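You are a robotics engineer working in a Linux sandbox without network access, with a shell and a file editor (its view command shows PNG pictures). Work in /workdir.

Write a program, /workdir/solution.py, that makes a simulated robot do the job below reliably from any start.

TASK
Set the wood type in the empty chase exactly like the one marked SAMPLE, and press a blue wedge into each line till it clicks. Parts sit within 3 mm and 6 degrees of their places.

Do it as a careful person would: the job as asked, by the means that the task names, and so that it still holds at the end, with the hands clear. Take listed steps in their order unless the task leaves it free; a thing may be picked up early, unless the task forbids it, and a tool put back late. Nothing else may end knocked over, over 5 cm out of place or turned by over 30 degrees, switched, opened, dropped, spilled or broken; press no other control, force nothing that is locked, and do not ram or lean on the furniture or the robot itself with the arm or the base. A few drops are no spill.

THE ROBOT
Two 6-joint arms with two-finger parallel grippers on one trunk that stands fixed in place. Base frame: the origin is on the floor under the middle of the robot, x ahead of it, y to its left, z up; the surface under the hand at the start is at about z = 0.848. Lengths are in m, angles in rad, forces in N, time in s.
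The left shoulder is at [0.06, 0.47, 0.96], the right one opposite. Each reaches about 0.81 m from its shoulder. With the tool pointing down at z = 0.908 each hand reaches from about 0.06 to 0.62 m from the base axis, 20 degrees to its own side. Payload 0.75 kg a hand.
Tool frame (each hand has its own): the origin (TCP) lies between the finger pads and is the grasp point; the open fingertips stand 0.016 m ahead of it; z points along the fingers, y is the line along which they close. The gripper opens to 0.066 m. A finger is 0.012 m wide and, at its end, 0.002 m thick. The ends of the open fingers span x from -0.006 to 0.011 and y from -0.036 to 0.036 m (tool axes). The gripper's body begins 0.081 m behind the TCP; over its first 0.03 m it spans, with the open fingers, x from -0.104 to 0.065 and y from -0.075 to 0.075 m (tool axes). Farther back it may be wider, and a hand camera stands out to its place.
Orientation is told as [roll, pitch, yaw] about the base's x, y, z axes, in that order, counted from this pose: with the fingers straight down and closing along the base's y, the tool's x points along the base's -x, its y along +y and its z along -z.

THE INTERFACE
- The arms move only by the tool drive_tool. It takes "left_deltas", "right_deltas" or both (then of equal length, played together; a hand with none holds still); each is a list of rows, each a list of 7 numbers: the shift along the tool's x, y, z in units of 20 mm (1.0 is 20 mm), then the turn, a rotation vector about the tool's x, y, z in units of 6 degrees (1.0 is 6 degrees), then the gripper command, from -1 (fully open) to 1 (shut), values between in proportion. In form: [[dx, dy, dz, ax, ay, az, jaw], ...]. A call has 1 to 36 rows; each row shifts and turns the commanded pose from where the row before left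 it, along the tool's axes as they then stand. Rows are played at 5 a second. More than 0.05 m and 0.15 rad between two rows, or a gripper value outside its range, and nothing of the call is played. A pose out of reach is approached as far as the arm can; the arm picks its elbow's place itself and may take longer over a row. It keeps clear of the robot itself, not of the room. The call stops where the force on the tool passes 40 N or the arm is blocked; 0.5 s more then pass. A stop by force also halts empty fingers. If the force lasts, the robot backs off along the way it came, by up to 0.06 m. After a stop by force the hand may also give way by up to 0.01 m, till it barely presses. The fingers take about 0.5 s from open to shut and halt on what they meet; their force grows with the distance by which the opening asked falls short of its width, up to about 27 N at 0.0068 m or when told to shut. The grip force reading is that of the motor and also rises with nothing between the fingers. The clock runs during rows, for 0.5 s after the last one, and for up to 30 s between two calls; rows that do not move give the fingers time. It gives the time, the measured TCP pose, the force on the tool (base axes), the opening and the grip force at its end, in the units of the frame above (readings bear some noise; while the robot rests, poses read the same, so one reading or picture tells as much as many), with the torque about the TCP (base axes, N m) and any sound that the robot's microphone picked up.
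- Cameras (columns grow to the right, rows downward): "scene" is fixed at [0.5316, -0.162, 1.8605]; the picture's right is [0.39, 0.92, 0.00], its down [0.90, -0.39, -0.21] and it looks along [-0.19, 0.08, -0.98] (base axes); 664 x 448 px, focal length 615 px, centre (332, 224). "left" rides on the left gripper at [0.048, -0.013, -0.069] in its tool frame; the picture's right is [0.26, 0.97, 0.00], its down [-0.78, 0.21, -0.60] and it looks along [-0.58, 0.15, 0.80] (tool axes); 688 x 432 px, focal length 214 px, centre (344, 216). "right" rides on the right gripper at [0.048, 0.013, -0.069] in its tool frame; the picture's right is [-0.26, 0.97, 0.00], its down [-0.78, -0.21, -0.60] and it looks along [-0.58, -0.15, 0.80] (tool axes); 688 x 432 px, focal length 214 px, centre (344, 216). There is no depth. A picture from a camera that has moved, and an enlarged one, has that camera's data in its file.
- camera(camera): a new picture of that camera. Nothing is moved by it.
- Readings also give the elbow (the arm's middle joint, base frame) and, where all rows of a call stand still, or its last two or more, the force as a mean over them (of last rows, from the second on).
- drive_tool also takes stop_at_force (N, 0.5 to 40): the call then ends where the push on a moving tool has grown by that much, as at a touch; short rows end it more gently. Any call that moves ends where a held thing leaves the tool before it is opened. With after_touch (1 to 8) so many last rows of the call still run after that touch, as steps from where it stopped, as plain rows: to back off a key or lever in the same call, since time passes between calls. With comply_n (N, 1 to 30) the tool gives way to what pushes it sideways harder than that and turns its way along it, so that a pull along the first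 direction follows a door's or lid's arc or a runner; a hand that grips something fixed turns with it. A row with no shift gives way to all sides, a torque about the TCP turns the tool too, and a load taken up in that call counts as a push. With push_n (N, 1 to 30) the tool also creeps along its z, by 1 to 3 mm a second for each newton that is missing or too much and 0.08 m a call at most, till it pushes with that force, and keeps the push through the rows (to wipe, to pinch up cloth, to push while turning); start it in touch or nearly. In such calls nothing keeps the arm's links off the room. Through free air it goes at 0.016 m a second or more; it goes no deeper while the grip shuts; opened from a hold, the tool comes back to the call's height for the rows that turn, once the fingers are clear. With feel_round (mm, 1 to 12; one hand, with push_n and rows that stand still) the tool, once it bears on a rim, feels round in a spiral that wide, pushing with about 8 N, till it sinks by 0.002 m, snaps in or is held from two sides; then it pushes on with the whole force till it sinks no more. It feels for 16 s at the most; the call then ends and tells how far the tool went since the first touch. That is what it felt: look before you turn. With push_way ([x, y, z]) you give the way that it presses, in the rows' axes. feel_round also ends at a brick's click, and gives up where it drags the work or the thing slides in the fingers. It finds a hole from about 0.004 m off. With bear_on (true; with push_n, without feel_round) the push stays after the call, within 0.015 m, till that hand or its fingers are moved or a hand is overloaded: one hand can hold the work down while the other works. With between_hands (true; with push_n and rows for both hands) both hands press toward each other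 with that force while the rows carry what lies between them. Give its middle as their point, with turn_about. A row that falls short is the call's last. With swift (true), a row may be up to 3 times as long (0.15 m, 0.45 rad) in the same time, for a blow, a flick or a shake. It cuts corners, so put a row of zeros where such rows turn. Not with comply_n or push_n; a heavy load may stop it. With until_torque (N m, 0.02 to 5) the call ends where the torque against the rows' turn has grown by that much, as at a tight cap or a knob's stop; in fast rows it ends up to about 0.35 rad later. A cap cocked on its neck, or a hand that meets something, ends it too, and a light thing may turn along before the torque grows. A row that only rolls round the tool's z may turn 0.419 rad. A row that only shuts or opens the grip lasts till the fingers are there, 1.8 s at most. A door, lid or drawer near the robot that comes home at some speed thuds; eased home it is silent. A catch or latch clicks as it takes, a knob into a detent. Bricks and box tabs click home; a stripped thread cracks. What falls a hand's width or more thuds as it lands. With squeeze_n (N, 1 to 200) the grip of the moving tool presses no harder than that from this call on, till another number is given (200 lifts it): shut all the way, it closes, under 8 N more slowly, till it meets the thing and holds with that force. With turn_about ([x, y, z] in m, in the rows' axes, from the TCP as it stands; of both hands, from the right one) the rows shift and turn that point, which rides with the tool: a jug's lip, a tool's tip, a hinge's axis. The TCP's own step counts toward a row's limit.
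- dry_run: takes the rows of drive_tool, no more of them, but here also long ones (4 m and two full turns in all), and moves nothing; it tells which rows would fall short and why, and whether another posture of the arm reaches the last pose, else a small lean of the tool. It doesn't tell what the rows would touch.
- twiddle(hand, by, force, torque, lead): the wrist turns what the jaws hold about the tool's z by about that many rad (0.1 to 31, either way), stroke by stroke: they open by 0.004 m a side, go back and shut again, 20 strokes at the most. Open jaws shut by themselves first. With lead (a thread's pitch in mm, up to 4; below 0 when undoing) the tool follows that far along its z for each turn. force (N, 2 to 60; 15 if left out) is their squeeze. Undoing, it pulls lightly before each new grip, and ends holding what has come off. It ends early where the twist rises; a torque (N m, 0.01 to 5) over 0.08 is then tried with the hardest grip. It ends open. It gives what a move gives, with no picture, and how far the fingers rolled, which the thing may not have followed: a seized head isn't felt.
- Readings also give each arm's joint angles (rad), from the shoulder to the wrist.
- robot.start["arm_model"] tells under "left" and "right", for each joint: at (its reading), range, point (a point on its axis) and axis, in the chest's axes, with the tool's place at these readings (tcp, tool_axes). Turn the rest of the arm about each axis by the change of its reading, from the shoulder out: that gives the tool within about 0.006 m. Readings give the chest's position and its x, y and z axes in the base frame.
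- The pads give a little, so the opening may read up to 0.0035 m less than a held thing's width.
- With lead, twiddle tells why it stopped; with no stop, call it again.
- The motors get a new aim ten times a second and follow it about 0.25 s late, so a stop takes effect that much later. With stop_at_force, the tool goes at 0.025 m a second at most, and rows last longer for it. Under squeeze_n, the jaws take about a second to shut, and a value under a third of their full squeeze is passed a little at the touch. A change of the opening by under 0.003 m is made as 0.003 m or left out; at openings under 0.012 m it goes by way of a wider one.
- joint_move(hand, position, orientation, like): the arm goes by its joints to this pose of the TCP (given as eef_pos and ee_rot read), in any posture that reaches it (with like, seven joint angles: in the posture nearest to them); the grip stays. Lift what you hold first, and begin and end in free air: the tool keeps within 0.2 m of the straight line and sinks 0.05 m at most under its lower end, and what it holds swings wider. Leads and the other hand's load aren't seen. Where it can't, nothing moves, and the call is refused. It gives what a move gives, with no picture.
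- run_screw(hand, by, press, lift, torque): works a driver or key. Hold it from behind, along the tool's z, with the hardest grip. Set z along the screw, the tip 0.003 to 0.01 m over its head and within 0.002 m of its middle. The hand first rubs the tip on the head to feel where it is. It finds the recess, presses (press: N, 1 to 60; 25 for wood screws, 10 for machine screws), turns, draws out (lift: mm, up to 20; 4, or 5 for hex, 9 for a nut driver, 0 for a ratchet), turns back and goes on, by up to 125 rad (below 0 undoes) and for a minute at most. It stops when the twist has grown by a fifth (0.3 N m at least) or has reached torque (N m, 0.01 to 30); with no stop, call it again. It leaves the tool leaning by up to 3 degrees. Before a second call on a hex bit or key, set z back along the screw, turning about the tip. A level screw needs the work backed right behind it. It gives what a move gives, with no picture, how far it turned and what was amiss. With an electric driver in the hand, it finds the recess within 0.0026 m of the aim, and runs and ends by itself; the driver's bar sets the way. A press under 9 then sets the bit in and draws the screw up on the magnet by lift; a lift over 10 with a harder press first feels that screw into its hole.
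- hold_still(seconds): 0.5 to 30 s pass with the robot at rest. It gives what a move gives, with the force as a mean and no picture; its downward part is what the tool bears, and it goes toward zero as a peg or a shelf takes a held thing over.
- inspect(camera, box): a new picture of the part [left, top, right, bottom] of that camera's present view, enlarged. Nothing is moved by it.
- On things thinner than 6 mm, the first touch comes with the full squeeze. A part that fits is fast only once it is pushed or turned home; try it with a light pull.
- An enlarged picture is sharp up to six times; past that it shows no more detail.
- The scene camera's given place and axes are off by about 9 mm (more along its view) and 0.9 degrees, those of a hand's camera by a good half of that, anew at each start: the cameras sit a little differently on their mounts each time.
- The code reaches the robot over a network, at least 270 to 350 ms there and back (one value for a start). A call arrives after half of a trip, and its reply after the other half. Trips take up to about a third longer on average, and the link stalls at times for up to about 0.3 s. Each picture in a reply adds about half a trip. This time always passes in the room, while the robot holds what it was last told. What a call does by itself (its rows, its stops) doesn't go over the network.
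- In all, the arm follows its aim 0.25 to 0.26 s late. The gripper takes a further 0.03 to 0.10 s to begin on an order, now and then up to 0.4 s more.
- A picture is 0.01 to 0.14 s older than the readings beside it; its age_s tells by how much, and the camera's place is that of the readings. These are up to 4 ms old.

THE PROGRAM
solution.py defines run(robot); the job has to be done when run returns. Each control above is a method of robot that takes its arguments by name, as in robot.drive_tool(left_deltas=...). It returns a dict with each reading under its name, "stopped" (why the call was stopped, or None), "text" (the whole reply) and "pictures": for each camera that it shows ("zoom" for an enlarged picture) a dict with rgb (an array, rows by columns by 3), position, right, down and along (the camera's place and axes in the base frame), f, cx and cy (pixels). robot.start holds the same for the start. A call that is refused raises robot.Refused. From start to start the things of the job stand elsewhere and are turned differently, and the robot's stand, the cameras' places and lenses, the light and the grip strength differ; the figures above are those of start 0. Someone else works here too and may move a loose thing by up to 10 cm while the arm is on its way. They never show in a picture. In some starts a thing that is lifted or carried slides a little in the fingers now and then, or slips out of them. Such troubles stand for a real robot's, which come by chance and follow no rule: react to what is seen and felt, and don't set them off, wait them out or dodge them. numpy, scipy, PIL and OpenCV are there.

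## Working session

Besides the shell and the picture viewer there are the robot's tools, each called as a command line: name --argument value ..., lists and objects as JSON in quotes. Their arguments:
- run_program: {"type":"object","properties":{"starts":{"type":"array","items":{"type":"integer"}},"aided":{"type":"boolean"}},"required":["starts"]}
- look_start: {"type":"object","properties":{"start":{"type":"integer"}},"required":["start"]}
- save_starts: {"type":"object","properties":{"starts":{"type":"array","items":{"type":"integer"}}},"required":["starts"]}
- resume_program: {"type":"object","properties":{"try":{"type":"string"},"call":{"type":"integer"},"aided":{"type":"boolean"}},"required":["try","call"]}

Start 0 reads:
t: 0.0
left_eef_pos: [0.3242, 0.1434, 1.0593]
left_ee_rot: [0.012, 0.007, 0.0]
left_contact_force: [0.2, 1.0, 0.3]
left_torque: [-0.04, 0.0, 0.04]
left_width: 0.0661
left_gripper_force: 0.0
left_joint angles: [0.89, 0.22, 0.0, 1.288, -0.002, 1.648, 0.89]
left_elbow: [0.1372, 0.3739, 1.24]
right_eef_pos: [0.2742, -0.0956, 1.059]
right_ee_rot: [-0.01, 0.005, 0.002]
right_contact_force: [-0.1, 0.6, 0.2]
right_torque: [-0.02, 0.03, 0.01]
right_width: 0.0661
right_gripper_force: 0.2
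right_joint angles: [1.051, 0.26, 0.0, 1.23, 0.0, 1.663, 1.047]
right_elbow: [0.1269, -0.3528, 1.235]
chest position: [0.0, 0.0001, 0.9601]
chest axes: [[1.0, 0.0003, 0.0], [-0.0003, 1.0, 0.0], [0.0, 0.0, 1.0]]
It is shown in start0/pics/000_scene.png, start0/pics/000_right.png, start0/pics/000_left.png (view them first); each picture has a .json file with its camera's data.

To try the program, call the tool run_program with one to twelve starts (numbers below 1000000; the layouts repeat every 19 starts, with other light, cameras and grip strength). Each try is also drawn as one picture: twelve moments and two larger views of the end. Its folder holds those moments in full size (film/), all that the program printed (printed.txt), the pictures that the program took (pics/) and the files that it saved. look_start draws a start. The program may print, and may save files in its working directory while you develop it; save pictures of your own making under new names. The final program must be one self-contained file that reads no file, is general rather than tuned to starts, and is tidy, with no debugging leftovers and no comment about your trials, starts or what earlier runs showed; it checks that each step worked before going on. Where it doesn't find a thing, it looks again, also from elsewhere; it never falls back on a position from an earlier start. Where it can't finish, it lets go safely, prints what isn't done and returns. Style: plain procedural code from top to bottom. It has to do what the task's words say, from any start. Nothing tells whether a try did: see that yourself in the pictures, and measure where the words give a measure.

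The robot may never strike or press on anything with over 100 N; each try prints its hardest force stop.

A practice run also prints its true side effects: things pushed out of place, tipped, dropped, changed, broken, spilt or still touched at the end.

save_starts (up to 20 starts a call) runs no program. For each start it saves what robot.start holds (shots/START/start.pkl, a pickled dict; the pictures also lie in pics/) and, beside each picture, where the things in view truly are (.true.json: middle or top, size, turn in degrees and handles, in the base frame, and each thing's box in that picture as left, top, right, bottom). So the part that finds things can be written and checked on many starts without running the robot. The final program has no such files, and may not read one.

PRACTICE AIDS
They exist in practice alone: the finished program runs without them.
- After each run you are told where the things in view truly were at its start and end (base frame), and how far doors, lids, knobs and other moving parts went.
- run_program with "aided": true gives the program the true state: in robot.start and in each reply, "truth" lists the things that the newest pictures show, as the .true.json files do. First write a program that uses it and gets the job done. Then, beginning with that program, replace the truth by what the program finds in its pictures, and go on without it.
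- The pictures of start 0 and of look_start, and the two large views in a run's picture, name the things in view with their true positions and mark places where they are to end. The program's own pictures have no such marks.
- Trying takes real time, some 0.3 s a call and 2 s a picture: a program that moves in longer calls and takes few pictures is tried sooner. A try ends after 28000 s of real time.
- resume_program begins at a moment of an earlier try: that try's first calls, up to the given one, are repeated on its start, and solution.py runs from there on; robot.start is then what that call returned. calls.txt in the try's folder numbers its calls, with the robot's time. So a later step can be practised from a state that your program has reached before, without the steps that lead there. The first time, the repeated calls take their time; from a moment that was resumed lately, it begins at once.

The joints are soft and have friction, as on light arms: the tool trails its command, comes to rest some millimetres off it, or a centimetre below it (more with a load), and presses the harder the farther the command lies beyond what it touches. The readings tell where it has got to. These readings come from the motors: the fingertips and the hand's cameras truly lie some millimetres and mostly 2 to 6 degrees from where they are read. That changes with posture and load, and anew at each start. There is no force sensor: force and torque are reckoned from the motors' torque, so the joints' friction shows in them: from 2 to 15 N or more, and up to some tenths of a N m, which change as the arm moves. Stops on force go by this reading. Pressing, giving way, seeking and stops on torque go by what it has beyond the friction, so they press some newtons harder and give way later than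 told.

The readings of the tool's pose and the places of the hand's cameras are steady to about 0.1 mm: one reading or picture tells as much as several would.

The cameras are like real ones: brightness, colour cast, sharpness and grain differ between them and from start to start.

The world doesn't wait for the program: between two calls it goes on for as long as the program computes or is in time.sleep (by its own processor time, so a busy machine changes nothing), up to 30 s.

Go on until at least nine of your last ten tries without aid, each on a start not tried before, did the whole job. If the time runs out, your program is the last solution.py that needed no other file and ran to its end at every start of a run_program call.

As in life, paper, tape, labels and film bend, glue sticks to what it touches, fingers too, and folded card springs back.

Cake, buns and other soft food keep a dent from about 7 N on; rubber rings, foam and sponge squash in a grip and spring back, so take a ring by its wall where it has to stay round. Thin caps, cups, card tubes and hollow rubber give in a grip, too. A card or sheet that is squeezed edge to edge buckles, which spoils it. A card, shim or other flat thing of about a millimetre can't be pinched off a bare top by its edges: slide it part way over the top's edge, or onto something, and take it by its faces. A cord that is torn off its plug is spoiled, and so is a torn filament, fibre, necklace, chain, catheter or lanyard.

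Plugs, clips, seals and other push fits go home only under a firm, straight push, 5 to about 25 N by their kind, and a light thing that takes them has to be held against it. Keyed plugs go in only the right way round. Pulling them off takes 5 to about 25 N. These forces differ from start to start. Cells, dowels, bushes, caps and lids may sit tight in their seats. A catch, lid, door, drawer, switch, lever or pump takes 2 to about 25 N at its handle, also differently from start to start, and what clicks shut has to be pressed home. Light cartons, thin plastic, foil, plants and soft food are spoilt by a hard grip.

```bash
cd /workdir; ls -laR . | head -50; cat start0/pics/*.json; nproc; free -g; python3 -c "import cv2, scipy, numpy; print(cv2.__version__, scipy.__version__, numpy.__version__)"; pip list 2>/dev/null
```

```text
.:
total 16
drwxr-xr-x  4 agent agent 4096 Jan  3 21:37 .
drwxr-xr-x 22 root  root  4096 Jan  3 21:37 ..
drwxr-xr-x  2 agent agent 4096 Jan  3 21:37 pics
drwxr-xr-x  3 agent agent 4096 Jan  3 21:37 start0

./pics:
total 8
drwxr-xr-x 2 agent agent 4096 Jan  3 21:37 .
drwxr-xr-x 4 agent agent 4096 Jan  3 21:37 ..

./start0:
total 12
drwxr-xr-x 3 agent agent 4096 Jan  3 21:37 .
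drwxr-xr-x 4 agent agent 4096 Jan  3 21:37 ..
drwxr-xr-x 2 agent agent 4096 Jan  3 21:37 pics

./start0/pics:
total 1236
drwxr-xr-x 2 agent agent   4096 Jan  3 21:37 .
drwxr-xr-x 3 agent agent   4096 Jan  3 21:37 ..
-rw-r--r-- 1 agent agent    198 Jan  1  1970 000_left.json
-rw-r--r-- 1 agent agent 411557 Jan  1  1970 000_left.png
-rw-r--r-- 1 agent agent    197 Jan  1  1970 000_right.json
-rw-r--r-- 1 agent agent 402348 Jan  1  1970 000_right.png
-rw-r--r-- 1 agent agent    195 Jan  1  1970 000_scene.json
-rw-r--r-- 1 agent agent 422985 Jan  1  1970 000_scene.png
{"position": [0.2776, 0.1297, 1.1278], "right": [-0.2571, 0.9663, 0.0142], "down": [0.7794, 0.1986, 0.5942], "along": [0.5713, 0.1639, -0.8042], "f": 213.7, "cx": 344.0, "cy": 216.0, "age_s": 0.025}{"position": [0.2265, -0.0819, 1.128], "right": [0.253, 0.9674, -0.0095], "down": [0.7793, -0.198, 0.5946], "along": [0.5733, -0.1579, -0.804], "f": 213.7, "cx": 344.0, "cy": 216.0, "age_s": 0.038}{"position": [0.5316, -0.162, 1.8605], "right": [0.3945, 0.9189, 0.0], "down": [0.8993, -0.3861, -0.2054], "along": [-0.1887, 0.081, -0.9787], "f": 615.4, "cx": 332.0, "cy": 224.0, "age_s": 0.12}2
               total        used        free      shared  buff/cache   available
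Mem:               3           0           3           0           0           3
Swap:              0           0           0
4.12.0 1.16.1 2.3.5
```

View /workdir/start0/pics/000_scene.png

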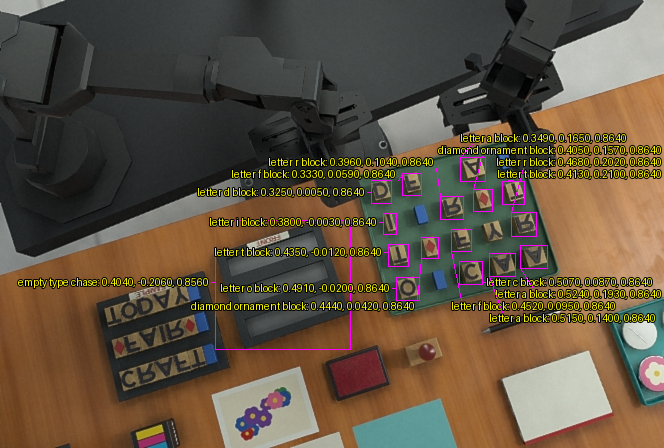

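View /workdir/start0/pics/000_right.png

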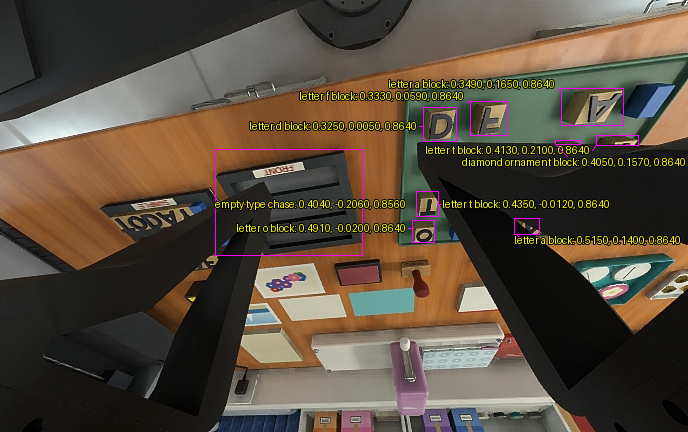

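View /workdir/start0/pics/000_left.png

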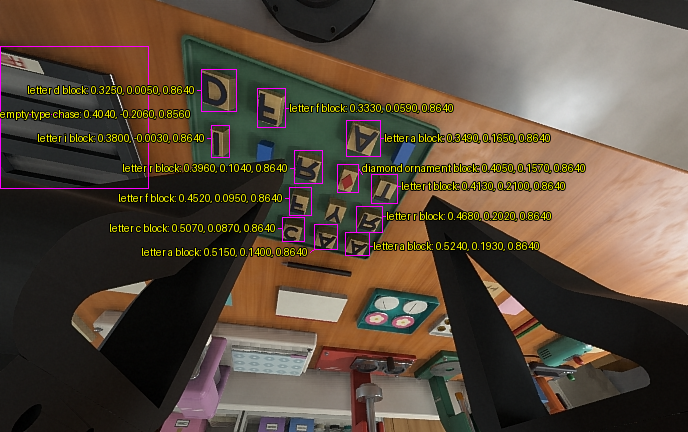

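save_starts --starts '[0,1,2,3,4,5,6,7,8,9,10,11,12,13,14,15,16,17,18]'

```text
shots/0: start.pkl, pics/000_scene.true.json, pics/000_right.true.json, pics/000_left.true.json
shots/1: start.pkl, pics/000_scene.true.json, pics/000_right.true.json, pics/000_left.true.json
shots/2: start.pkl, pics/000_scene.true.json, pics/000_right.true.json, pics/000_left.true.json
shots/3: start.pkl, pics/000_scene.true.json, pics/000_right.true.json, pics/000_left.true.json
shots/4: start.pkl, pics/000_scene.true.json, pics/000_right.true.json, pics/000_left.true.json
shots/5: start.pkl, pics/000_scene.true.json, pics/000_right.true.json, pics/000_left.true.json
shots/6: start.pkl, pics/000_scene.true.json, pics/000_right.true.json, pics/000_left.true.json
shots/7: start.pkl, pics/000_scene.true.json, pics/000_right.true.json, pics/000_left.true.json
shots/8: start.pkl, pics/000_scene.true.json, pics/000_right.true.json, pics/000_left.true.json
shots/9: start.pkl, pics/000_scene.true.json, pics/000_right.true.json, pics/000_left.true.json
shots/10: start.pkl, pics/000_scene.true.json, pics/000_right.true.json, pics/000_left.true.json
shots/11: start.pkl, pics/000_scene.true.json, pics/000_right.true.json, pics/000_left.true.json
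shots/12: start.pkl, pics/000_scene.true.json, pics/000_right.true.json, pics/000_left.true.json
shots/13: start.pkl, pics/000_scene.true.json, pics/000_right.true.json, pics/000_left.true.json
shots/14: start.pkl, pics/000_scene.true.json, pics/000_right.true.json, pics/000_left.true.json
shots/15: start.pkl, pics/000_scene.true.json, pics/000_right.true.json, pics/000_left.true.json
shots/16: start.pkl, pics/000_scene.true.json, pics/000_right.true.json, pics/000_left.true.json
shots/17: start.pkl, pics/000_scene.true.json, pics/000_right.true.json, pics/000_left.true.json
shots/18: start.pkl, pics/000_scene.true.json, pics/000_right.true.json, pics/000_left.true.json
```

```bash
cd /workdir; ls -la shots/0 shots/0/pics; cat shots/0/pics/000_scene.true.json; python3 -c "
import pickle
s=pickle.load(open('shots/0/start.pkl','rb'))
for k,v in s.items():
    if k=='pictures':
        for c,p in v.items(): print(c,{a:(b if a!='rgb' else b.shape) for a,b in p.items()})
    else: print(k,repr(v))
"
```

```text
shots/0:
total 2632
drwxr-xr-x  3 agent agent    4096 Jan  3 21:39 .
drwxr-xr-x 21 agent agent    4096 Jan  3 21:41 ..
drwxr-xr-x  2 agent agent    4096 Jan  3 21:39 pics
-rw-r--r--  1 agent agent 2680341 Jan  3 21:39 start.pkl

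shots/0/pics:
total 1244
drwxr-xr-x 2 agent agent   4096 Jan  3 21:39 .
drwxr-xr-x 3 agent agent   4096 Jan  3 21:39 ..
-rw-r--r-- 1 agent agent    198 Jan  1  1970 000_left.json
-rw-r--r-- 1 agent agent 409909 Jan  1  1970 000_left.png
-rw-r--r-- 1 agent agent   2753 Jan  1  1970 000_left.true.json
-rw-r--r-- 1 agent agent    197 Jan  1  1970 000_right.json
-rw-r--r-- 1 agent agent 406107 Jan  1  1970 000_right.png
-rw-r--r-- 1 agent agent   2641 Jan  1  1970 000_right.true.json
-rw-r--r-- 1 agent agent    195 Jan  1  1970 000_scene.json
-rw-r--r-- 1 agent agent 417747 Jan  1  1970 000_scene.png
-rw-r--r-- 1 agent agent   2845 Jan  1  1970 000_scene.true.json
{"time_s": 0.0, "things": [{"name": "empty type chase", "centre": [0.404, -0.206, 0.856], "size": [0.18, 0.163, 0.016], "yaw": -94.0, "tilt": 0, "foot_top_z": [0.848, 0.864], "box": [215, 220, 350, 349]}, {"name": "letter c block", "centre": [0.507, 0.087, 0.864], "size": [0.027, 0.03, 0.023], "yaw": -99.0, "tilt": 0, "foot_top_z": [0.852, 0.875], "box": [459, 261, 482, 284]}, {"name": "letter r block", "centre": [0.396, 0.104, 0.864], "size": [0.029, 0.03, 0.023], "yaw": -99.0, "tilt": 0, "foot_top_z": [0.852, 0.875], "box": [440, 196, 463, 219]}, {"name": "letter a block", "centre": [0.524, 0.193, 0.864], "size": [0.031, 0.03, 0.023], "yaw": -99.0, "tilt": 0, "foot_top_z": [0.852, 0.875], "box": [520, 245, 547, 268]}, {"name": "letter f block", "centre": [0.452, 0.095, 0.864], "size": [0.023, 0.03, 0.023], "yaw": -99.0, "tilt": 0, "foot_top_z": [0.852, 0.875], "box": [451, 229, 471, 251]}, {"name": "letter t block", "centre": [0.413, 0.21, 0.864], "size": [0.024, 0.03, 0.023], "yaw": -99.0, "tilt": 0, "foot_top_z": [0.852, 0.875], "box": [502, 181, 524, 204]}, {"name": "diamond ornament block", "centre": [0.444,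 0.042, 0.864], "size": [0.019, 0.03, 0.023], "yaw": -99.0, "tilt": 0, "foot_top_z": [0.852, 0.875], "box": [421, 237, 438, 258]}, {"name": "letter f block", "centre": [0.333, 0.059, 0.864], "size": [0.023, 0.03, 0.023], "yaw": -99.0, "tilt": 0, "foot_top_z": [0.852, 0.875], "box": [402, 173, 421, 195]}, {"name": "letter a block", "centre": [0.515, 0.14, 0.864], "size": [0.031, 0.03, 0.023], "yaw": -99.0, "tilt": 0, "foot_top_z": [0.852, 0.875], "box": [489, 253, 515, 276]}, {"name": "letter i block", "centre": [0.38, -0.003, 0.864], "size": [0.013, 0.03, 0.023], "yaw": -99.0, "tilt": 0, "foot_top_z": [0.852, 0.875], "box": [383, 213, 396, 234]}, {"name": "letter r block", "centre": [0.468, 0.202, 0.864], "size": [0.029, 0.03, 0.023], "yaw": -99.0, "tilt": 0, "foot_top_z": [0.852, 0.875], "box": [511, 212, 536, 236]}, {"name": "diamond ornament block", "centre": [0.405, 0.157, 0.864], "size": [0.019, 0.03, 0.023], "yaw": -99.0, "tilt": 0, "foot_top_z": [0.852, 0.875], "box": [473, 189, 492, 211]}, {"name": "letter t block", "centre": [0.435, -0.012, 0.864], "size": [0.024, 0.03, 0.023], "yaw": -99.0, "tilt": 0, "foot_top_z": [0.852, 0.875], "box": [388, 244, 408, 266]}, {"name": "letter o block", "centre": [0.491, -0.02, 0.864], "size": [0.028, 0.03, 0.023], "yaw": -99.0, "tilt": 0, "foot_top_z": [0.852, 0.875], "box": [396, 277, 419, 300]}, {"name": "letter d block", "centre": [0.325, 0.005, 0.864], "size": [0.026, 0.03, 0.023], "yaw": -99.0, "tilt": 0, "foot_top_z": [0.852, 0.875], "box": [371, 180, 391, 203]}, {"name": "letter a block", "centre": [0.349, 0.165, 0.864], "size": [0.031, 0.03, 0.023], "yaw": -99.0, "tilt": 0, "foot_top_z": [0.852, 0.875], "box": [460, 157, 485, 181]}]}stopped None
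text 't: 0.0\nleft_eef_pos: [0.3242, 0.1434, 1.0593]\nleft_ee_rot: [0.012, 0.007, 0.0]\nleft_contact_force: [0.2, 1.0, 0.3]\nleft_torque: [-0.04, 0.0, 0.04]\nleft_width: 0.0661\nleft_gripper_force: 0.0\nleft_joint angles: [0.89, 0.22, 0.0, 1.288, -0.002, 1.648, 0.89]\nleft_elbow: [0.1372, 0.3739, 1.24]\nright_eef_pos: [0.2742, -0.0956, 1.059]\nright_ee_rot: [-0.01, 0.005, 0.002]\nright_contact_force: [-0.1, 0.6, 0.2]\nright_torque: [-0.02, 0.03, 0.01]\nright_width: 0.0661\nright_gripper_force: 0.2\nright_joint angles: [1.051, 0.26, 0.0, 1.23, 0.0, 1.663, 1.047]\nright_elbow: [0.1269, -0.3528, 1.235]\nchest position: [0.0, 0.0001, 0.9601]\nchest axes: [[1.0, 0.0003, 0.0], [-0.0003, 1.0, 0.0], [0.0, 0.0, 1.0]]'
t 0.0
left_eef_pos [0.3242, 0.1434, 1.0593]
left_ee_rot [0.012, 0.007, 0.0]
left_contact_force [0.2, 1.0, 0.3]
left_torque [-0.04, 0.0, 0.04]
left_width 0.0661
left_gripper_force 0.0
left_joint angles [0.89, 0.22, 0.0, 1.288, -0.002, 1.648, 0.89]
left_elbow [0.1372, 0.3739, 1.24]
right_eef_pos [0.2742, -0.0956, 1.059]
right_ee_rot [-0.01, 0.005, 0.002]
right_contact_force [-0.1, 0.6, 0.2]
right_torque [-0.02, 0.03, 0.01]
right_width 0.0661
right_gripper_force 0.2
right_joint angles [1.051, 0.26, 0.0, 1.23, 0.0, 1.663, 1.047]
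right_elbow [0.1269, -0.3528, 1.235]
chest position [0.0, 0.0001, 0.9601]
chest axes [[1.0, 0.0003, 0.0], [-0.0003, 1.0, 0.0], [0.0, 0.0, 1.0]]
scene {'position': array([ 0.5316, -0.162 ,  1.8605]), 'right': array([0.3945, 0.9189, 0.    ]), 'down': array([ 0.8993, -0.3861, -0.2054]), 'along': array([-0.1887,  0.081 , -0.9787]), 'f': 615.4, 'cx': 332.0, 'cy': 224.0, 'age_s': 0.12, 'rgb': (448, 664, 3)}
right {'position': array([ 0.2265, -0.0819,  1.128 ]), 'right': array([ 0.253 ,  0.9674, -0.0095]), 'down': array([ 0.7793, -0.198 ,  0.5946]), 'along': array([ 0.5733, -0.1579, -0.804 ]), 'f': 213.7, 'cx': 344.0, 'cy': 216.0, 'age_s': 0.038, 'rgb': (432, 688, 3)}
left {'position': array([0.2776, 0.1297, 1.1278]), 'right': array([-0.2571,  0.9663,  0.0142]), 'down': array([0.7794, 0.1986, 0.5942]), 'along': array([ 0.5713,  0.1639, -0.8042]), 'f': 213.7, 'cx': 344.0, 'cy': 216.0, 'age_s': 0.025, 'rgb': (432, 688, 3)}
arm_model {'left': {'at': [0.89099, 0.21921, 0.0, 1.28805, -0.00087, 1.64829, 0.89029], 'range': [[-3.05433, 3.05433], [-1.81514, 1.22173], [0.0, 0.0], [0.03491, 3.10669], [-3.05433, 3.05433], [-1.8326, 2.19911], [-3.05433, 3.05433]], 'point': [[0.06, 0.47, -0.048], [0.06, 0.47, 0.0], [0.06, 0.47, 0.0], [0.1376, 0.3741, 0.2799], [0.2631, 0.2188, 0.2925], [0.3258, 0.1412, 0.2989], [0.325, 0.1424, 0.1942]], 'axis': [[0.0, 0.0, -1.0], [0.7777, 0.6287, 0.0], [0.0, 0.0, 0.0], [0.7777, 0.6287, 0.0], [-0.6274, 0.7761, -0.0634], [0.7776, 0.6287, 0.0009], [0.0081, -0.0114, 0.9999]], 'slides': [False, False, False, False, False, False, False], 'tcp': [0.3243, 0.1435, 0.0992], 'tool_axes': [[-1.0, -0.0003, 0.0073], [-0.0003, 0.9999, 0.0115], [-0.0073, 0.0114, -0.9999]]}, 'right': {'at': [1.05086, 0.25953, 0.0, 1.23116, 0.00052, 1.66278, 1.0479], 'range': [[-3.05433, 3.05433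], [-1.81514, 1.22173], [0.0, 0.0], [0.03491, 3.10669], [-3.05433, 3.05433], [-1.8326, 2.19911], [-3.05433, 3.05433]], 'point': [[0.06, -0.47, -0.0481], [0.06, -0.47, 0.0], [0.06, -0.47, 0.0], [0.1269, -0.3532, 0.2747], [0.2259, -0.1802, 0.2907], [0.2754, -0.0937, 0.2987], [0.2748, -0.0948, 0.1939]], 'axis': [[0.0, 0.0, 1.0], [-0.8678, 0.4969, 0.0], [0.0, 0.0, 0.0], [-0.8678, 0.4969, 0.0], [0.4953, 0.865, 0.08], [-0.8678, 0.4968, 0.0006], [-0.0064, -0.01, -0.9999]], 'slides': [False, False, False, False, False, False, False], 'tcp': [0.2742, -0.0957, 0.0989], 'tool_axes': [[-1.0, -0.0021, 0.0056], [-0.0022, 0.9999, -0.01], [-0.0056, -0.01, -0.9999]]}}
```

```bash
cd /workdir; mkdir -p v; python3 -c "
import cv2, numpy as np, json
for g in range(5):
    ims=[]
    for i in range(g*4,g*4+4):
        if i>18: ims.append(np.zeros((448,664,3),np.uint8)); continue
        im=cv2.imread(f'shots/{i}/pics/000_scene.png'); print(i,im.shape, open(f'shots/{i}/pics/000_scene.json').read())
        im=cv2.resize(im,(664,448))
        cv2.putText(im,str(i),(10,30),0,1,(0,255,255),2); ims.append(im)
    cv2.imwrite(f'v/scenes{g}.png',np.vstack([np.hstack(ims[:2]),np.hstack(ims[2:])]))
"
```

```text
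0 (448, 664, 3) {"position": [0.5316, -0.162, 1.8605], "right": [0.3945, 0.9189, 0.0], "down": [0.8993, -0.3861, -0.2054], "along": [-0.1887, 0.081, -0.9787], "f": 615.4, "cx": 332.0, "cy": 224.0, "age_s": 0.12}
1 (448, 664, 3) {"position": [0.539, -0.0307, 2.2169], "right": [-0.6888, 0.725, 0.0], "down": [0.7161, 0.6803, -0.1562], "along": [-0.1132, -0.1076, -0.9877], "f": 615.4, "cx": 332.0, "cy": 224.0, "age_s": 0.028}
2 (448, 664, 3) {"position": [0.2706, -0.0761, 1.9028], "right": [0.3099, -0.9508, 0.0], "down": [-0.9321, -0.3038, -0.1972], "along": [0.1875, 0.0611, -0.9804], "f": 615.4, "cx": 332.0, "cy": 224.0, "age_s": 0.031}
3 (448, 664, 3) {"position": [0.6737, 0.1955, 2.0592], "right": [-0.0704, 0.9975, 0.0], "down": [0.9716, 0.0686, -0.2264], "along": [-0.2259, -0.0159, -0.974], "f": 500.3, "cx": 332.0, "cy": 224.0, "age_s": 0.112}
4 (448, 664, 3) {"position": [0.5948, -0.0302, 1.8376], "right": [-0.1422, 0.9898, 0.0], "down": [0.9549, 0.1372, -0.2634], "along": [-0.2607, -0.0375, -0.9647], "f": 615.4, "cx": 332.0, "cy": 224.0, "age_s": 0.093}
5 (448, 664, 3) {"position": [0.3536, -0.1378, 1.9203], "right": [-0.9986, -0.0473, -0.0256], "down": [-0.0471, 0.9989, -0.008], "along": [0.026, -0.0068, -0.9996], "f": 444.0, "cx": 332.0, "cy": 224.0, "age_s": 0.046}
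6 (448, 664, 3) {"position": [0.6223, -0.1407, 1.8373], "right": [0.4214, 0.9069, 0.0], "down": [0.8601, -0.3997, -0.317], "along": [-0.2875, 0.1336, -0.9484], "f": 615.4, "cx": 332.0, "cy": 224.0, "age_s": 0.105}
7 (448, 664, 3) {"position": [0.5831, -0.14, 1.8637], "right": [0.2634, 0.9647, 0.0], "down": [0.9263, -0.2529, -0.2794], "along": [-0.2695, 0.0736, -0.9602], "f": 615.4, "cx": 332.0, "cy": 224.0, "age_s": 0.048}
8 (448, 664, 3) {"position": [0.4774, -0.3306, 1.8683], "right": [0.9916, 0.1294, 0.0], "down": [0.1265, -0.9697, -0.2092], "along": [-0.0271, 0.2075, -0.9779], "f": 464.9, "cx": 332.0, "cy": 224.0, "age_s": 0.026}
9 (448, 664, 3) {"position": [0.7235, -0.2664, 2.1652], "right": [0.6122, 0.7907, 0.0], "down": [0.7535, -0.5833, -0.3033], "along": [-0.2399, 0.1857, -0.9529], "f": 615.4, "cx": 332.0, "cy": 224.0, "age_s": 0.042}
10 (448, 664, 3) {"position": [0.652, -0.2433, 1.8286], "right": [0.4679, 0.8838, 0.0], "down": [0.8266, -0.4377, -0.3538], "along": [-0.3127, 0.1656, -0.9353], "f": 595.5, "cx": 332.0, "cy": 224.0, "age_s": 0.049}
11 (448, 664, 3) {"position": [0.5064, -0.2356, 1.8775], "right": [0.895, 0.446, 0.0], "down": [0.4402, -0.8833, -0.1616], "along": [-0.0721, 0.1446, -0.9869], "f": 419.8, "cx": 332.0, "cy": 224.0, "age_s": 0.122}
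12 (448, 664, 3) {"position": [0.3757, -0.1533, 1.8818], "right": [0.9766, -0.215, 0.0], "down": [-0.2137, -0.9705, -0.1114], "along": [0.0239, 0.1088, -0.9938], "f": 435.3, "cx": 332.0, "cy": 224.0, "age_s": 0.1}
13 (448, 664, 3) {"position": [0.5279, -0.2015, 1.8707], "right": [0.3761, 0.9266, 0.0], "down": [0.9008, -0.3656, -0.2342], "along": [-0.217, 0.0881, -0.9722], "f": 615.4, "cx": 332.0, "cy": 224.0, "age_s": 0.048}
14 (448, 664, 3) {"position": [0.6376, -0.4081, 2.1789], "right": [0.809, 0.5878, 0.0], "down": [0.5654, -0.7782, -0.2736], "along": [-0.1608, 0.2213, -0.9618], "f": 615.4, "cx": 332.0, "cy": 224.0, "age_s": 0.035}
15 (448, 664, 3) {"position": [0.4462, -0.169, 1.9012], "right": [0.9035, 0.4285, 0.0], "down": [0.4263, -0.8989, -0.1015], "along": [-0.0435, 0.0917, -0.9948], "f": 522.1, "cx": 332.0, "cy": 224.0, "age_s": 0.114}
16 (448, 664, 3) {"position": [0.421, 0.1013, 1.8666], "right": [-0.9961, 0.0878, 0.0], "down": [0.0865, 0.9817, -0.1695], "along": [-0.0149, -0.1688, -0.9855], "f": 510.8, "cx": 332.0, "cy": 224.0, "age_s": 0.126}
17 (448, 664, 3) {"position": [0.3599, -0.2274, 1.8947], "right": [0.9767, -0.2146, 0.0], "down": [-0.2142, -0.9747, -0.0646], "along": [0.0139, 0.0631, -0.9979], "f": 410.3, "cx": 332.0, "cy": 224.0, "age_s": 0.098}
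18 (448, 664, 3) {"position": [0.4531, 0.244, 2.0866], "right": [-0.976, 0.2176, 0.0], "down": [0.209, 0.9372, -0.2792], "along": [-0.0608, -0.2725, -0.9602], "f": 615.4, "cx": 332.0, "cy": 224.0, "age_s": 0.135}
```

View /workdir/v/scenes0.png

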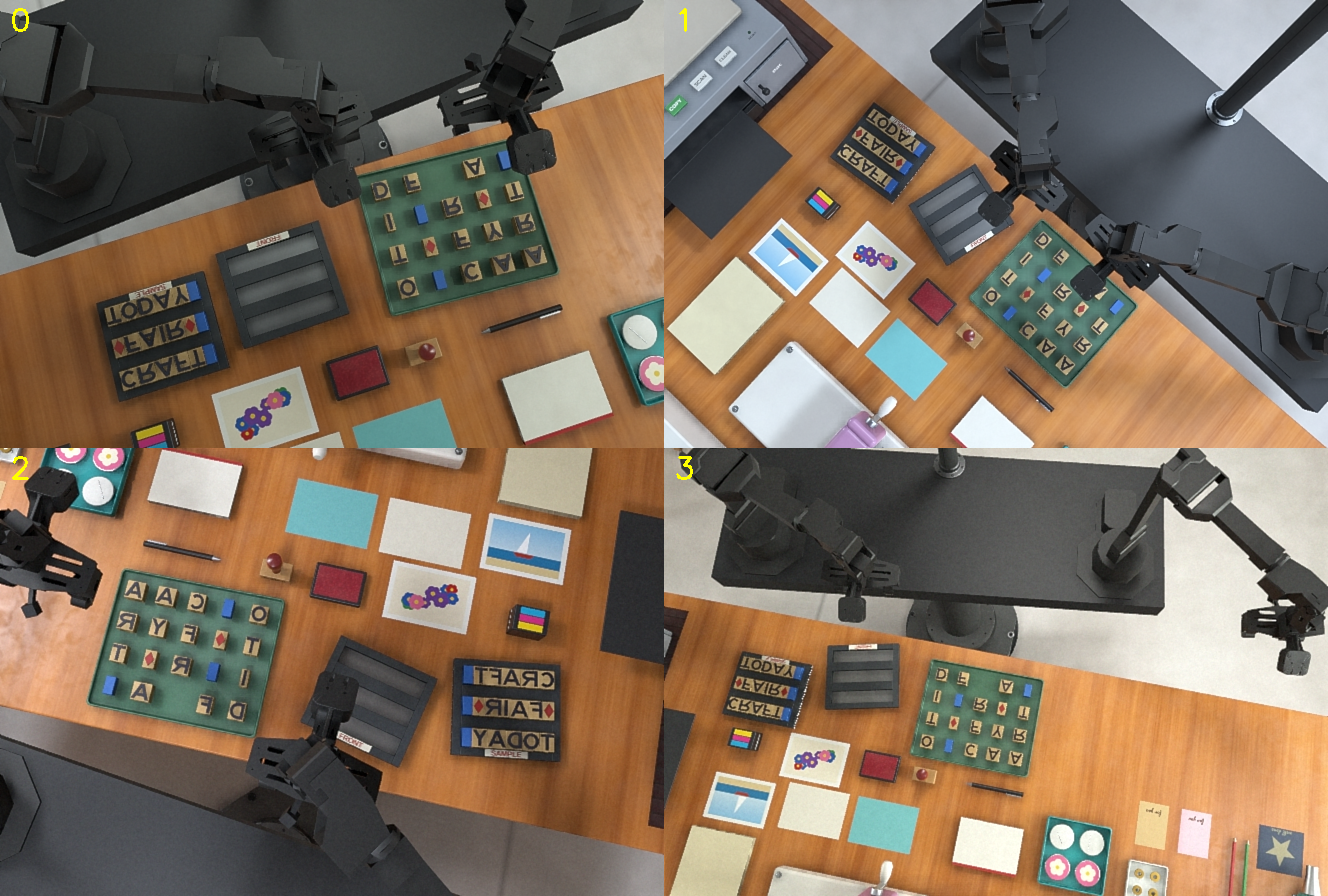

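View /workdir/v/scenes1.png

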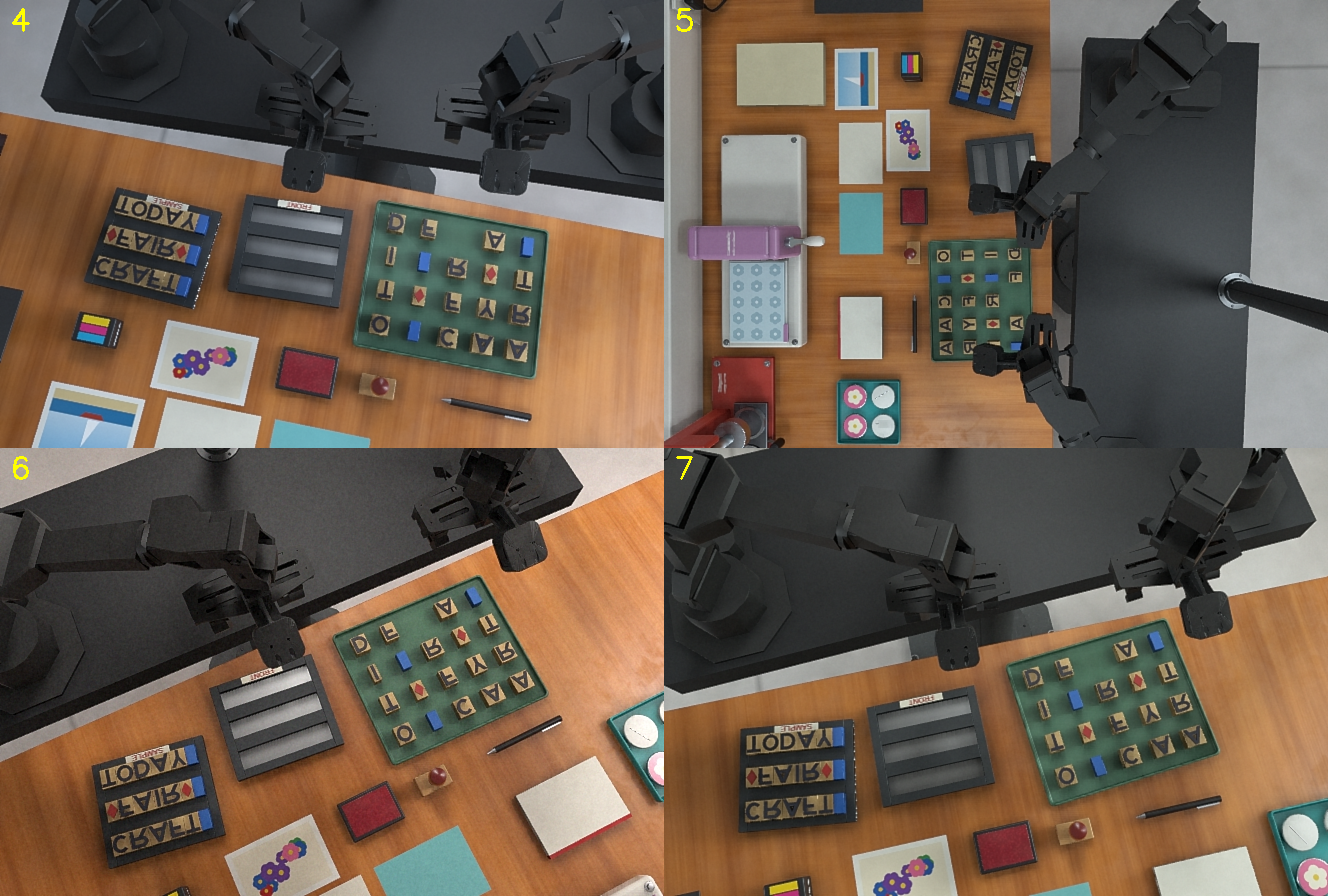

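View /workdir/v/scenes2.png

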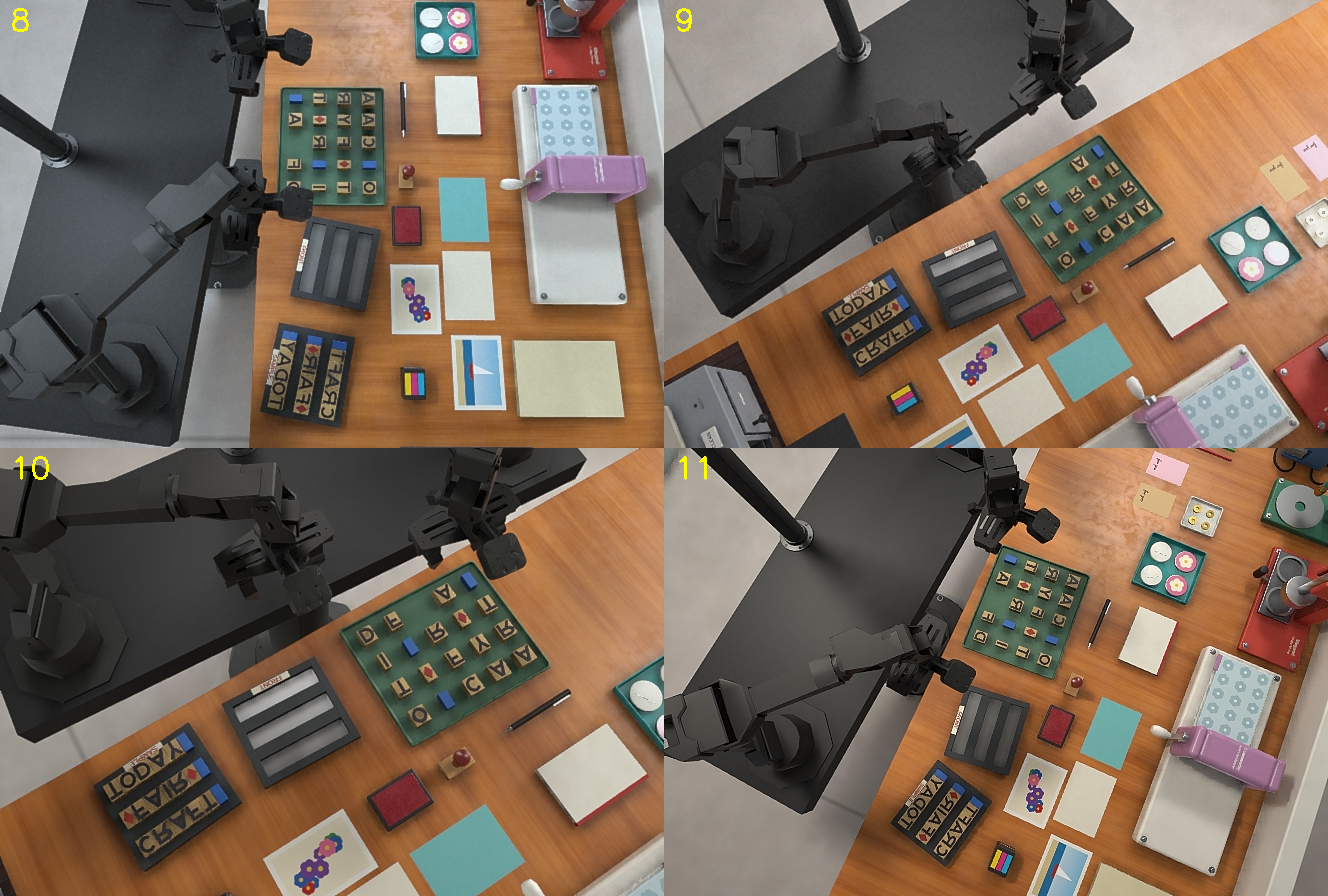

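View /workdir/v/scenes3.png

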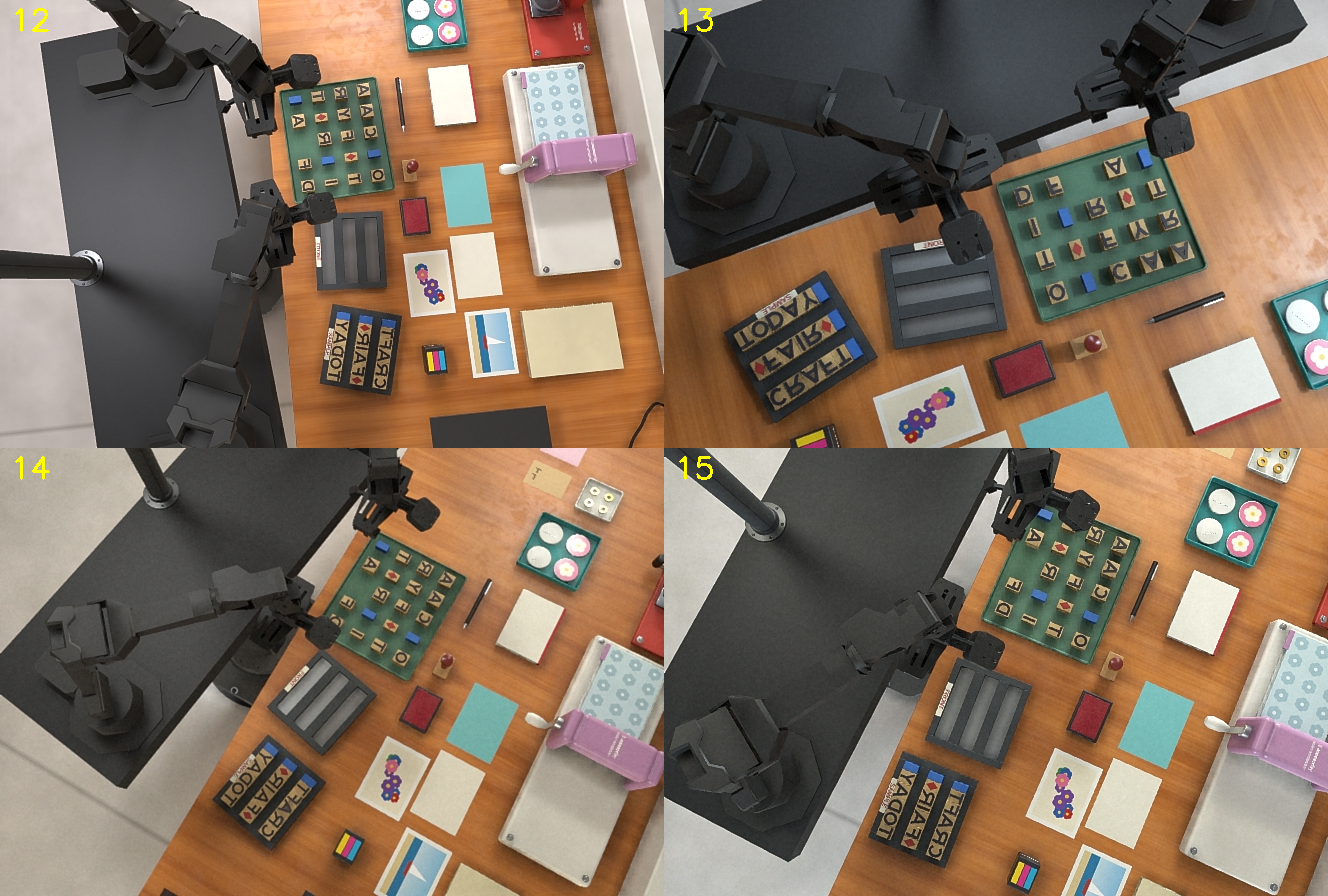

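View /workdir/v/scenes4.png

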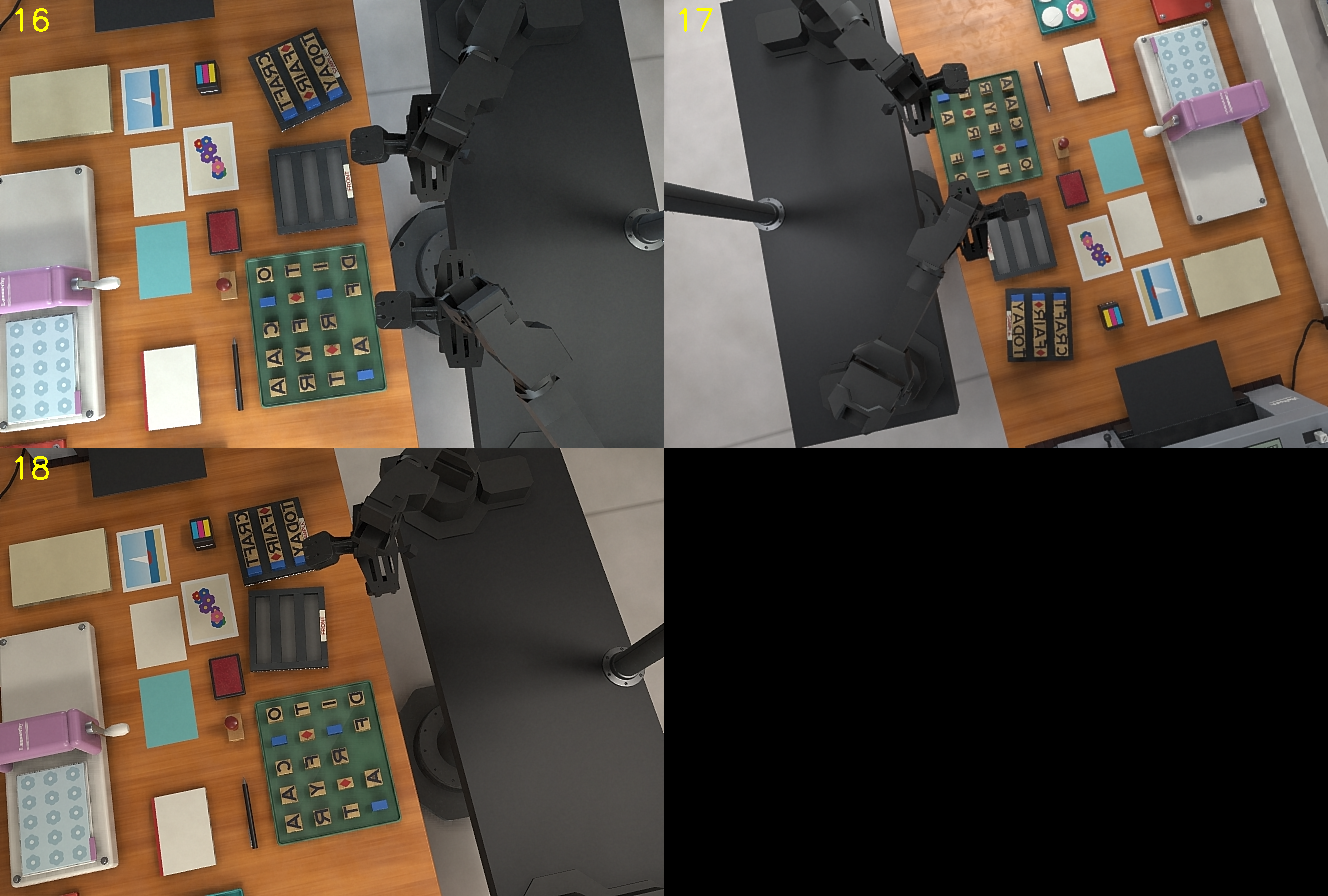

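```bash
cd /workdir; python3 -c "
import json,pickle,numpy as np
for i in range(19):
    th={}
    s=pickle.load(open(f'shots/{i}/start.pkl','rb'))
    names=set()
    for c in ['scene','left','right']:
        for t in json.load(open(f'shots/{i}/pics/000_{c}.true.json'))['things']:
            th[(t['name'],tuple(t.get('centre',t.get('top'))))]=t
    ch=[t for t in th.values() if 'chase' in t['name']]
    bl=[t for t in th.values() if 'block' in t['name']]
    oth=[t for t in th.values() if 'block' not in t['name'] and 'chase' not in t['name']]
    P=np.array([t['centre'] for t in bl])
    sh=np.array(s['arm_model']['right']['point'][1])+s['chest position']
    print(i,[(t['centre'],t['yaw'],t['size']) for t in ch],len(bl),P.min(0),P.max(0),set(t['yaw'] for t in bl),oth, 'maxreach %.3f'%np.linalg.norm(P[:,:2]-sh[:2],axis=1).max(), sh, s['pictures']['right']['f'], s['pictures']['right']['rgb'].shape)
"
```

```text
0 [([0.404, -0.206, 0.856], -94.0, [0.18, 0.163, 0.016])] 15 [ 0.325 -0.02   0.864] [0.524 0.21  0.864] {-99.0} [] maxreach 0.809 [ 0.06   -0.4699  0.9601] 213.7 (432, 688, 3)
1 [([0.41, -0.261, 0.86], 167.0, [0.18, 0.163, 0.016])] 15 [ 0.322 -0.088  0.867] [0.494 0.133 0.867] {-88.0} [] maxreach 0.740 [ 0.0601 -0.4701  0.9602] 213.7 (432, 688, 3)
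2 [([0.436, -0.095, 0.86], -96.0, [0.18, 0.163, 0.016])] 15 [0.326 0.107 0.867] [0.514 0.342 0.867] {-83.0} [] maxreach 0.917 [ 0.0601 -0.4701  0.9598] 213.7 (432, 688, 3)
3 [([0.421, -0.158, 0.855], -84.0, [0.18, 0.163, 0.016])] 15 [0.406 0.02  0.862] [0.598 0.248 0.862] {-97.0} [] maxreach 0.886 [ 0.0599 -0.47    0.96  ] 213.7 (432, 688, 3)
4 [([0.391, -0.113, 0.86], -90.0, [0.18, 0.163, 0.016])] 15 [0.322 0.043 0.867] [0.497 0.263 0.867] {-92.0} [] maxreach 0.850 [ 0.06   -0.4699  0.9599] 213.7 (432, 688, 3)
5 [([0.367, -0.256, 0.865], -81.0, [0.18, 0.163, 0.016])] 15 [ 0.32  -0.068  0.873] [0.499 0.159 0.873] {-86.0} [] maxreach 0.759 [ 0.0601 -0.47    0.96  ] 213.7 (432, 688, 3)
6 [([0.355, -0.112, 0.864], -95.0, [0.18, 0.163, 0.016])] 15 [0.303 0.063 0.872] [0.473 0.28  0.872] {-91.0} [] maxreach 0.855 [ 0.06   -0.47    0.9599] 213.7 (432, 688, 3)
7 [([0.401, -0.188, 0.867], -93.0, [0.18, 0.163, 0.016])] 15 [0.335 0.002 0.874] [0.508 0.223 0.874] {-88.0} [] maxreach 0.821 [ 0.0599 -0.47    0.96  ] 213.7 (432, 688, 3)
8 [([0.47, -0.186, 0.864], -95.0, [0.18, 0.163, 0.016])] 15 [ 0.337 -0.033  0.872] [0.523 0.201 0.872] {-83.0} [] maxreach 0.801 [ 0.0601 -0.4698  0.9599] 213.7 (432, 688, 3)
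9 [([0.455, -0.119, 0.856], -103.0, [0.18, 0.163, 0.016])] 15 [0.38  0.066 0.863] [0.559 0.288 0.863] {-93.0} [] maxreach 0.902 [ 0.06 -0.47  0.96] 213.7 (432, 688, 3)
10 [([0.384, -0.182, 0.857], -90.0, [0.18, 0.163, 0.016])] 15 [0.31  0.005 0.864] [0.482 0.225 0.864] {-89.0} [] maxreach 0.810 [ 0.0602 -0.47    0.96  ] 213.7 (432, 688, 3)
11 [([0.478, -0.219, 0.853], -80.0, [0.18, 0.163, 0.016])] 15 [ 0.339 -0.025  0.861] [0.525 0.21  0.861] {-83.0} [] maxreach 0.809 [ 0.06 -0.47  0.96] 213.7 (432, 688, 3)
12 [([0.426, -0.096, 0.863], -99.0, [0.18, 0.163, 0.016])] 15 [0.361 0.063 0.871] [0.543 0.286 0.871] {-94.0} [] maxreach 0.891 [ 0.06   -0.4698  0.9601] 213.7 (432, 688, 3)
13 [([0.386, -0.207, 0.866], -102.0, [0.18, 0.163, 0.016])] 15 [ 0.294 -0.042  0.873] [0.478 0.182 0.873] {-94.0} [] maxreach 0.767 [ 0.0602 -0.4698  0.96  ] 213.7 (432, 688, 3)
14 [([0.428, -0.195, 0.854], -95.0, [0.18, 0.163, 0.016])] 15 [ 0.332 -0.032  0.861] [0.514 0.199 0.861] {-85.0} [] maxreach 0.797 [ 0.06   -0.4699  0.96  ] 213.7 (432, 688, 3)
15 [([0.389, -0.164, 0.861], -85.0, [0.18, 0.163, 0.016])] 15 [0.333 0.047 0.869] [0.509 0.271 0.869] {-87.0} [] maxreach 0.861 [ 0.0601 -0.47    0.96  ] 213.7 (432, 688, 3)
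16 [([0.46, -0.143, 0.849], -87.0, [0.18, 0.163, 0.016])] 15 [0.389 0.019 0.856] [0.566 0.245 0.856] {-87.0} [] maxreach 0.869 [ 0.0601 -0.4701  0.96  ] 213.7 (432, 688, 3)
17 [([0.418, -0.202, 0.866], -88.0, [0.18, 0.163, 0.016])] 15 [ 0.309 -0.023  0.874] [0.48  0.196 0.874] {-89.0} [] maxreach 0.785 [ 0.0602 -0.4701  0.96  ] 213.7 (432, 688, 3)
18 [([0.469, -0.221, 0.859], -98.0, [0.18, 0.163, 0.016])] 15 [ 0.36  -0.041  0.866] [0.53  0.176 0.866] {-91.0} [] maxreach 0.798 [ 0.0601 -0.4699  0.9601] 213.7 (432, 688, 3)
```

look_start --start 1

```text
t: 0.0
left_eef_pos: [0.2875, 0.0425, 1.0628]
left_ee_rot: [0.014, 0.007, 0.0]
left_contact_force: [0.4, -0.8, 0.7]
left_torque: [0.01, -0.02, 0.01]
left_width: 0.066
left_gripper_force: 0.0
left_joint angles: [1.082, 0.496, 0.0, 0.85, 0.0, 1.812, 1.08]
left_elbow: [0.152, 0.2979, 1.1959]
right_eef_pos: [0.3074, -0.1759, 1.0854]
right_ee_rot: [-0.009, 0.007, 0.002]
right_contact_force: [-0.3, 0.2, -0.1]
right_torque: [-0.04, 0.01, 0.0]
right_width: 0.066
right_gripper_force: 0.0
right_joint angles: [0.871, 0.096, 0.0, 1.367, 0.0, 1.689, 0.869]
right_elbow: [0.117, -0.4019, 1.2532]
chest position: [0.0001, -0.0001, 0.9602]
chest axes: [[1.0, 0.0, 0.0], [0.0, 1.0, 0.0], [0.0, 0.0, 1.0]]
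pictures: runs/002_start1/pics/000_scene.png, runs/002_start1/pics/000_right.png, runs/002_start1/pics/000_left.png
```

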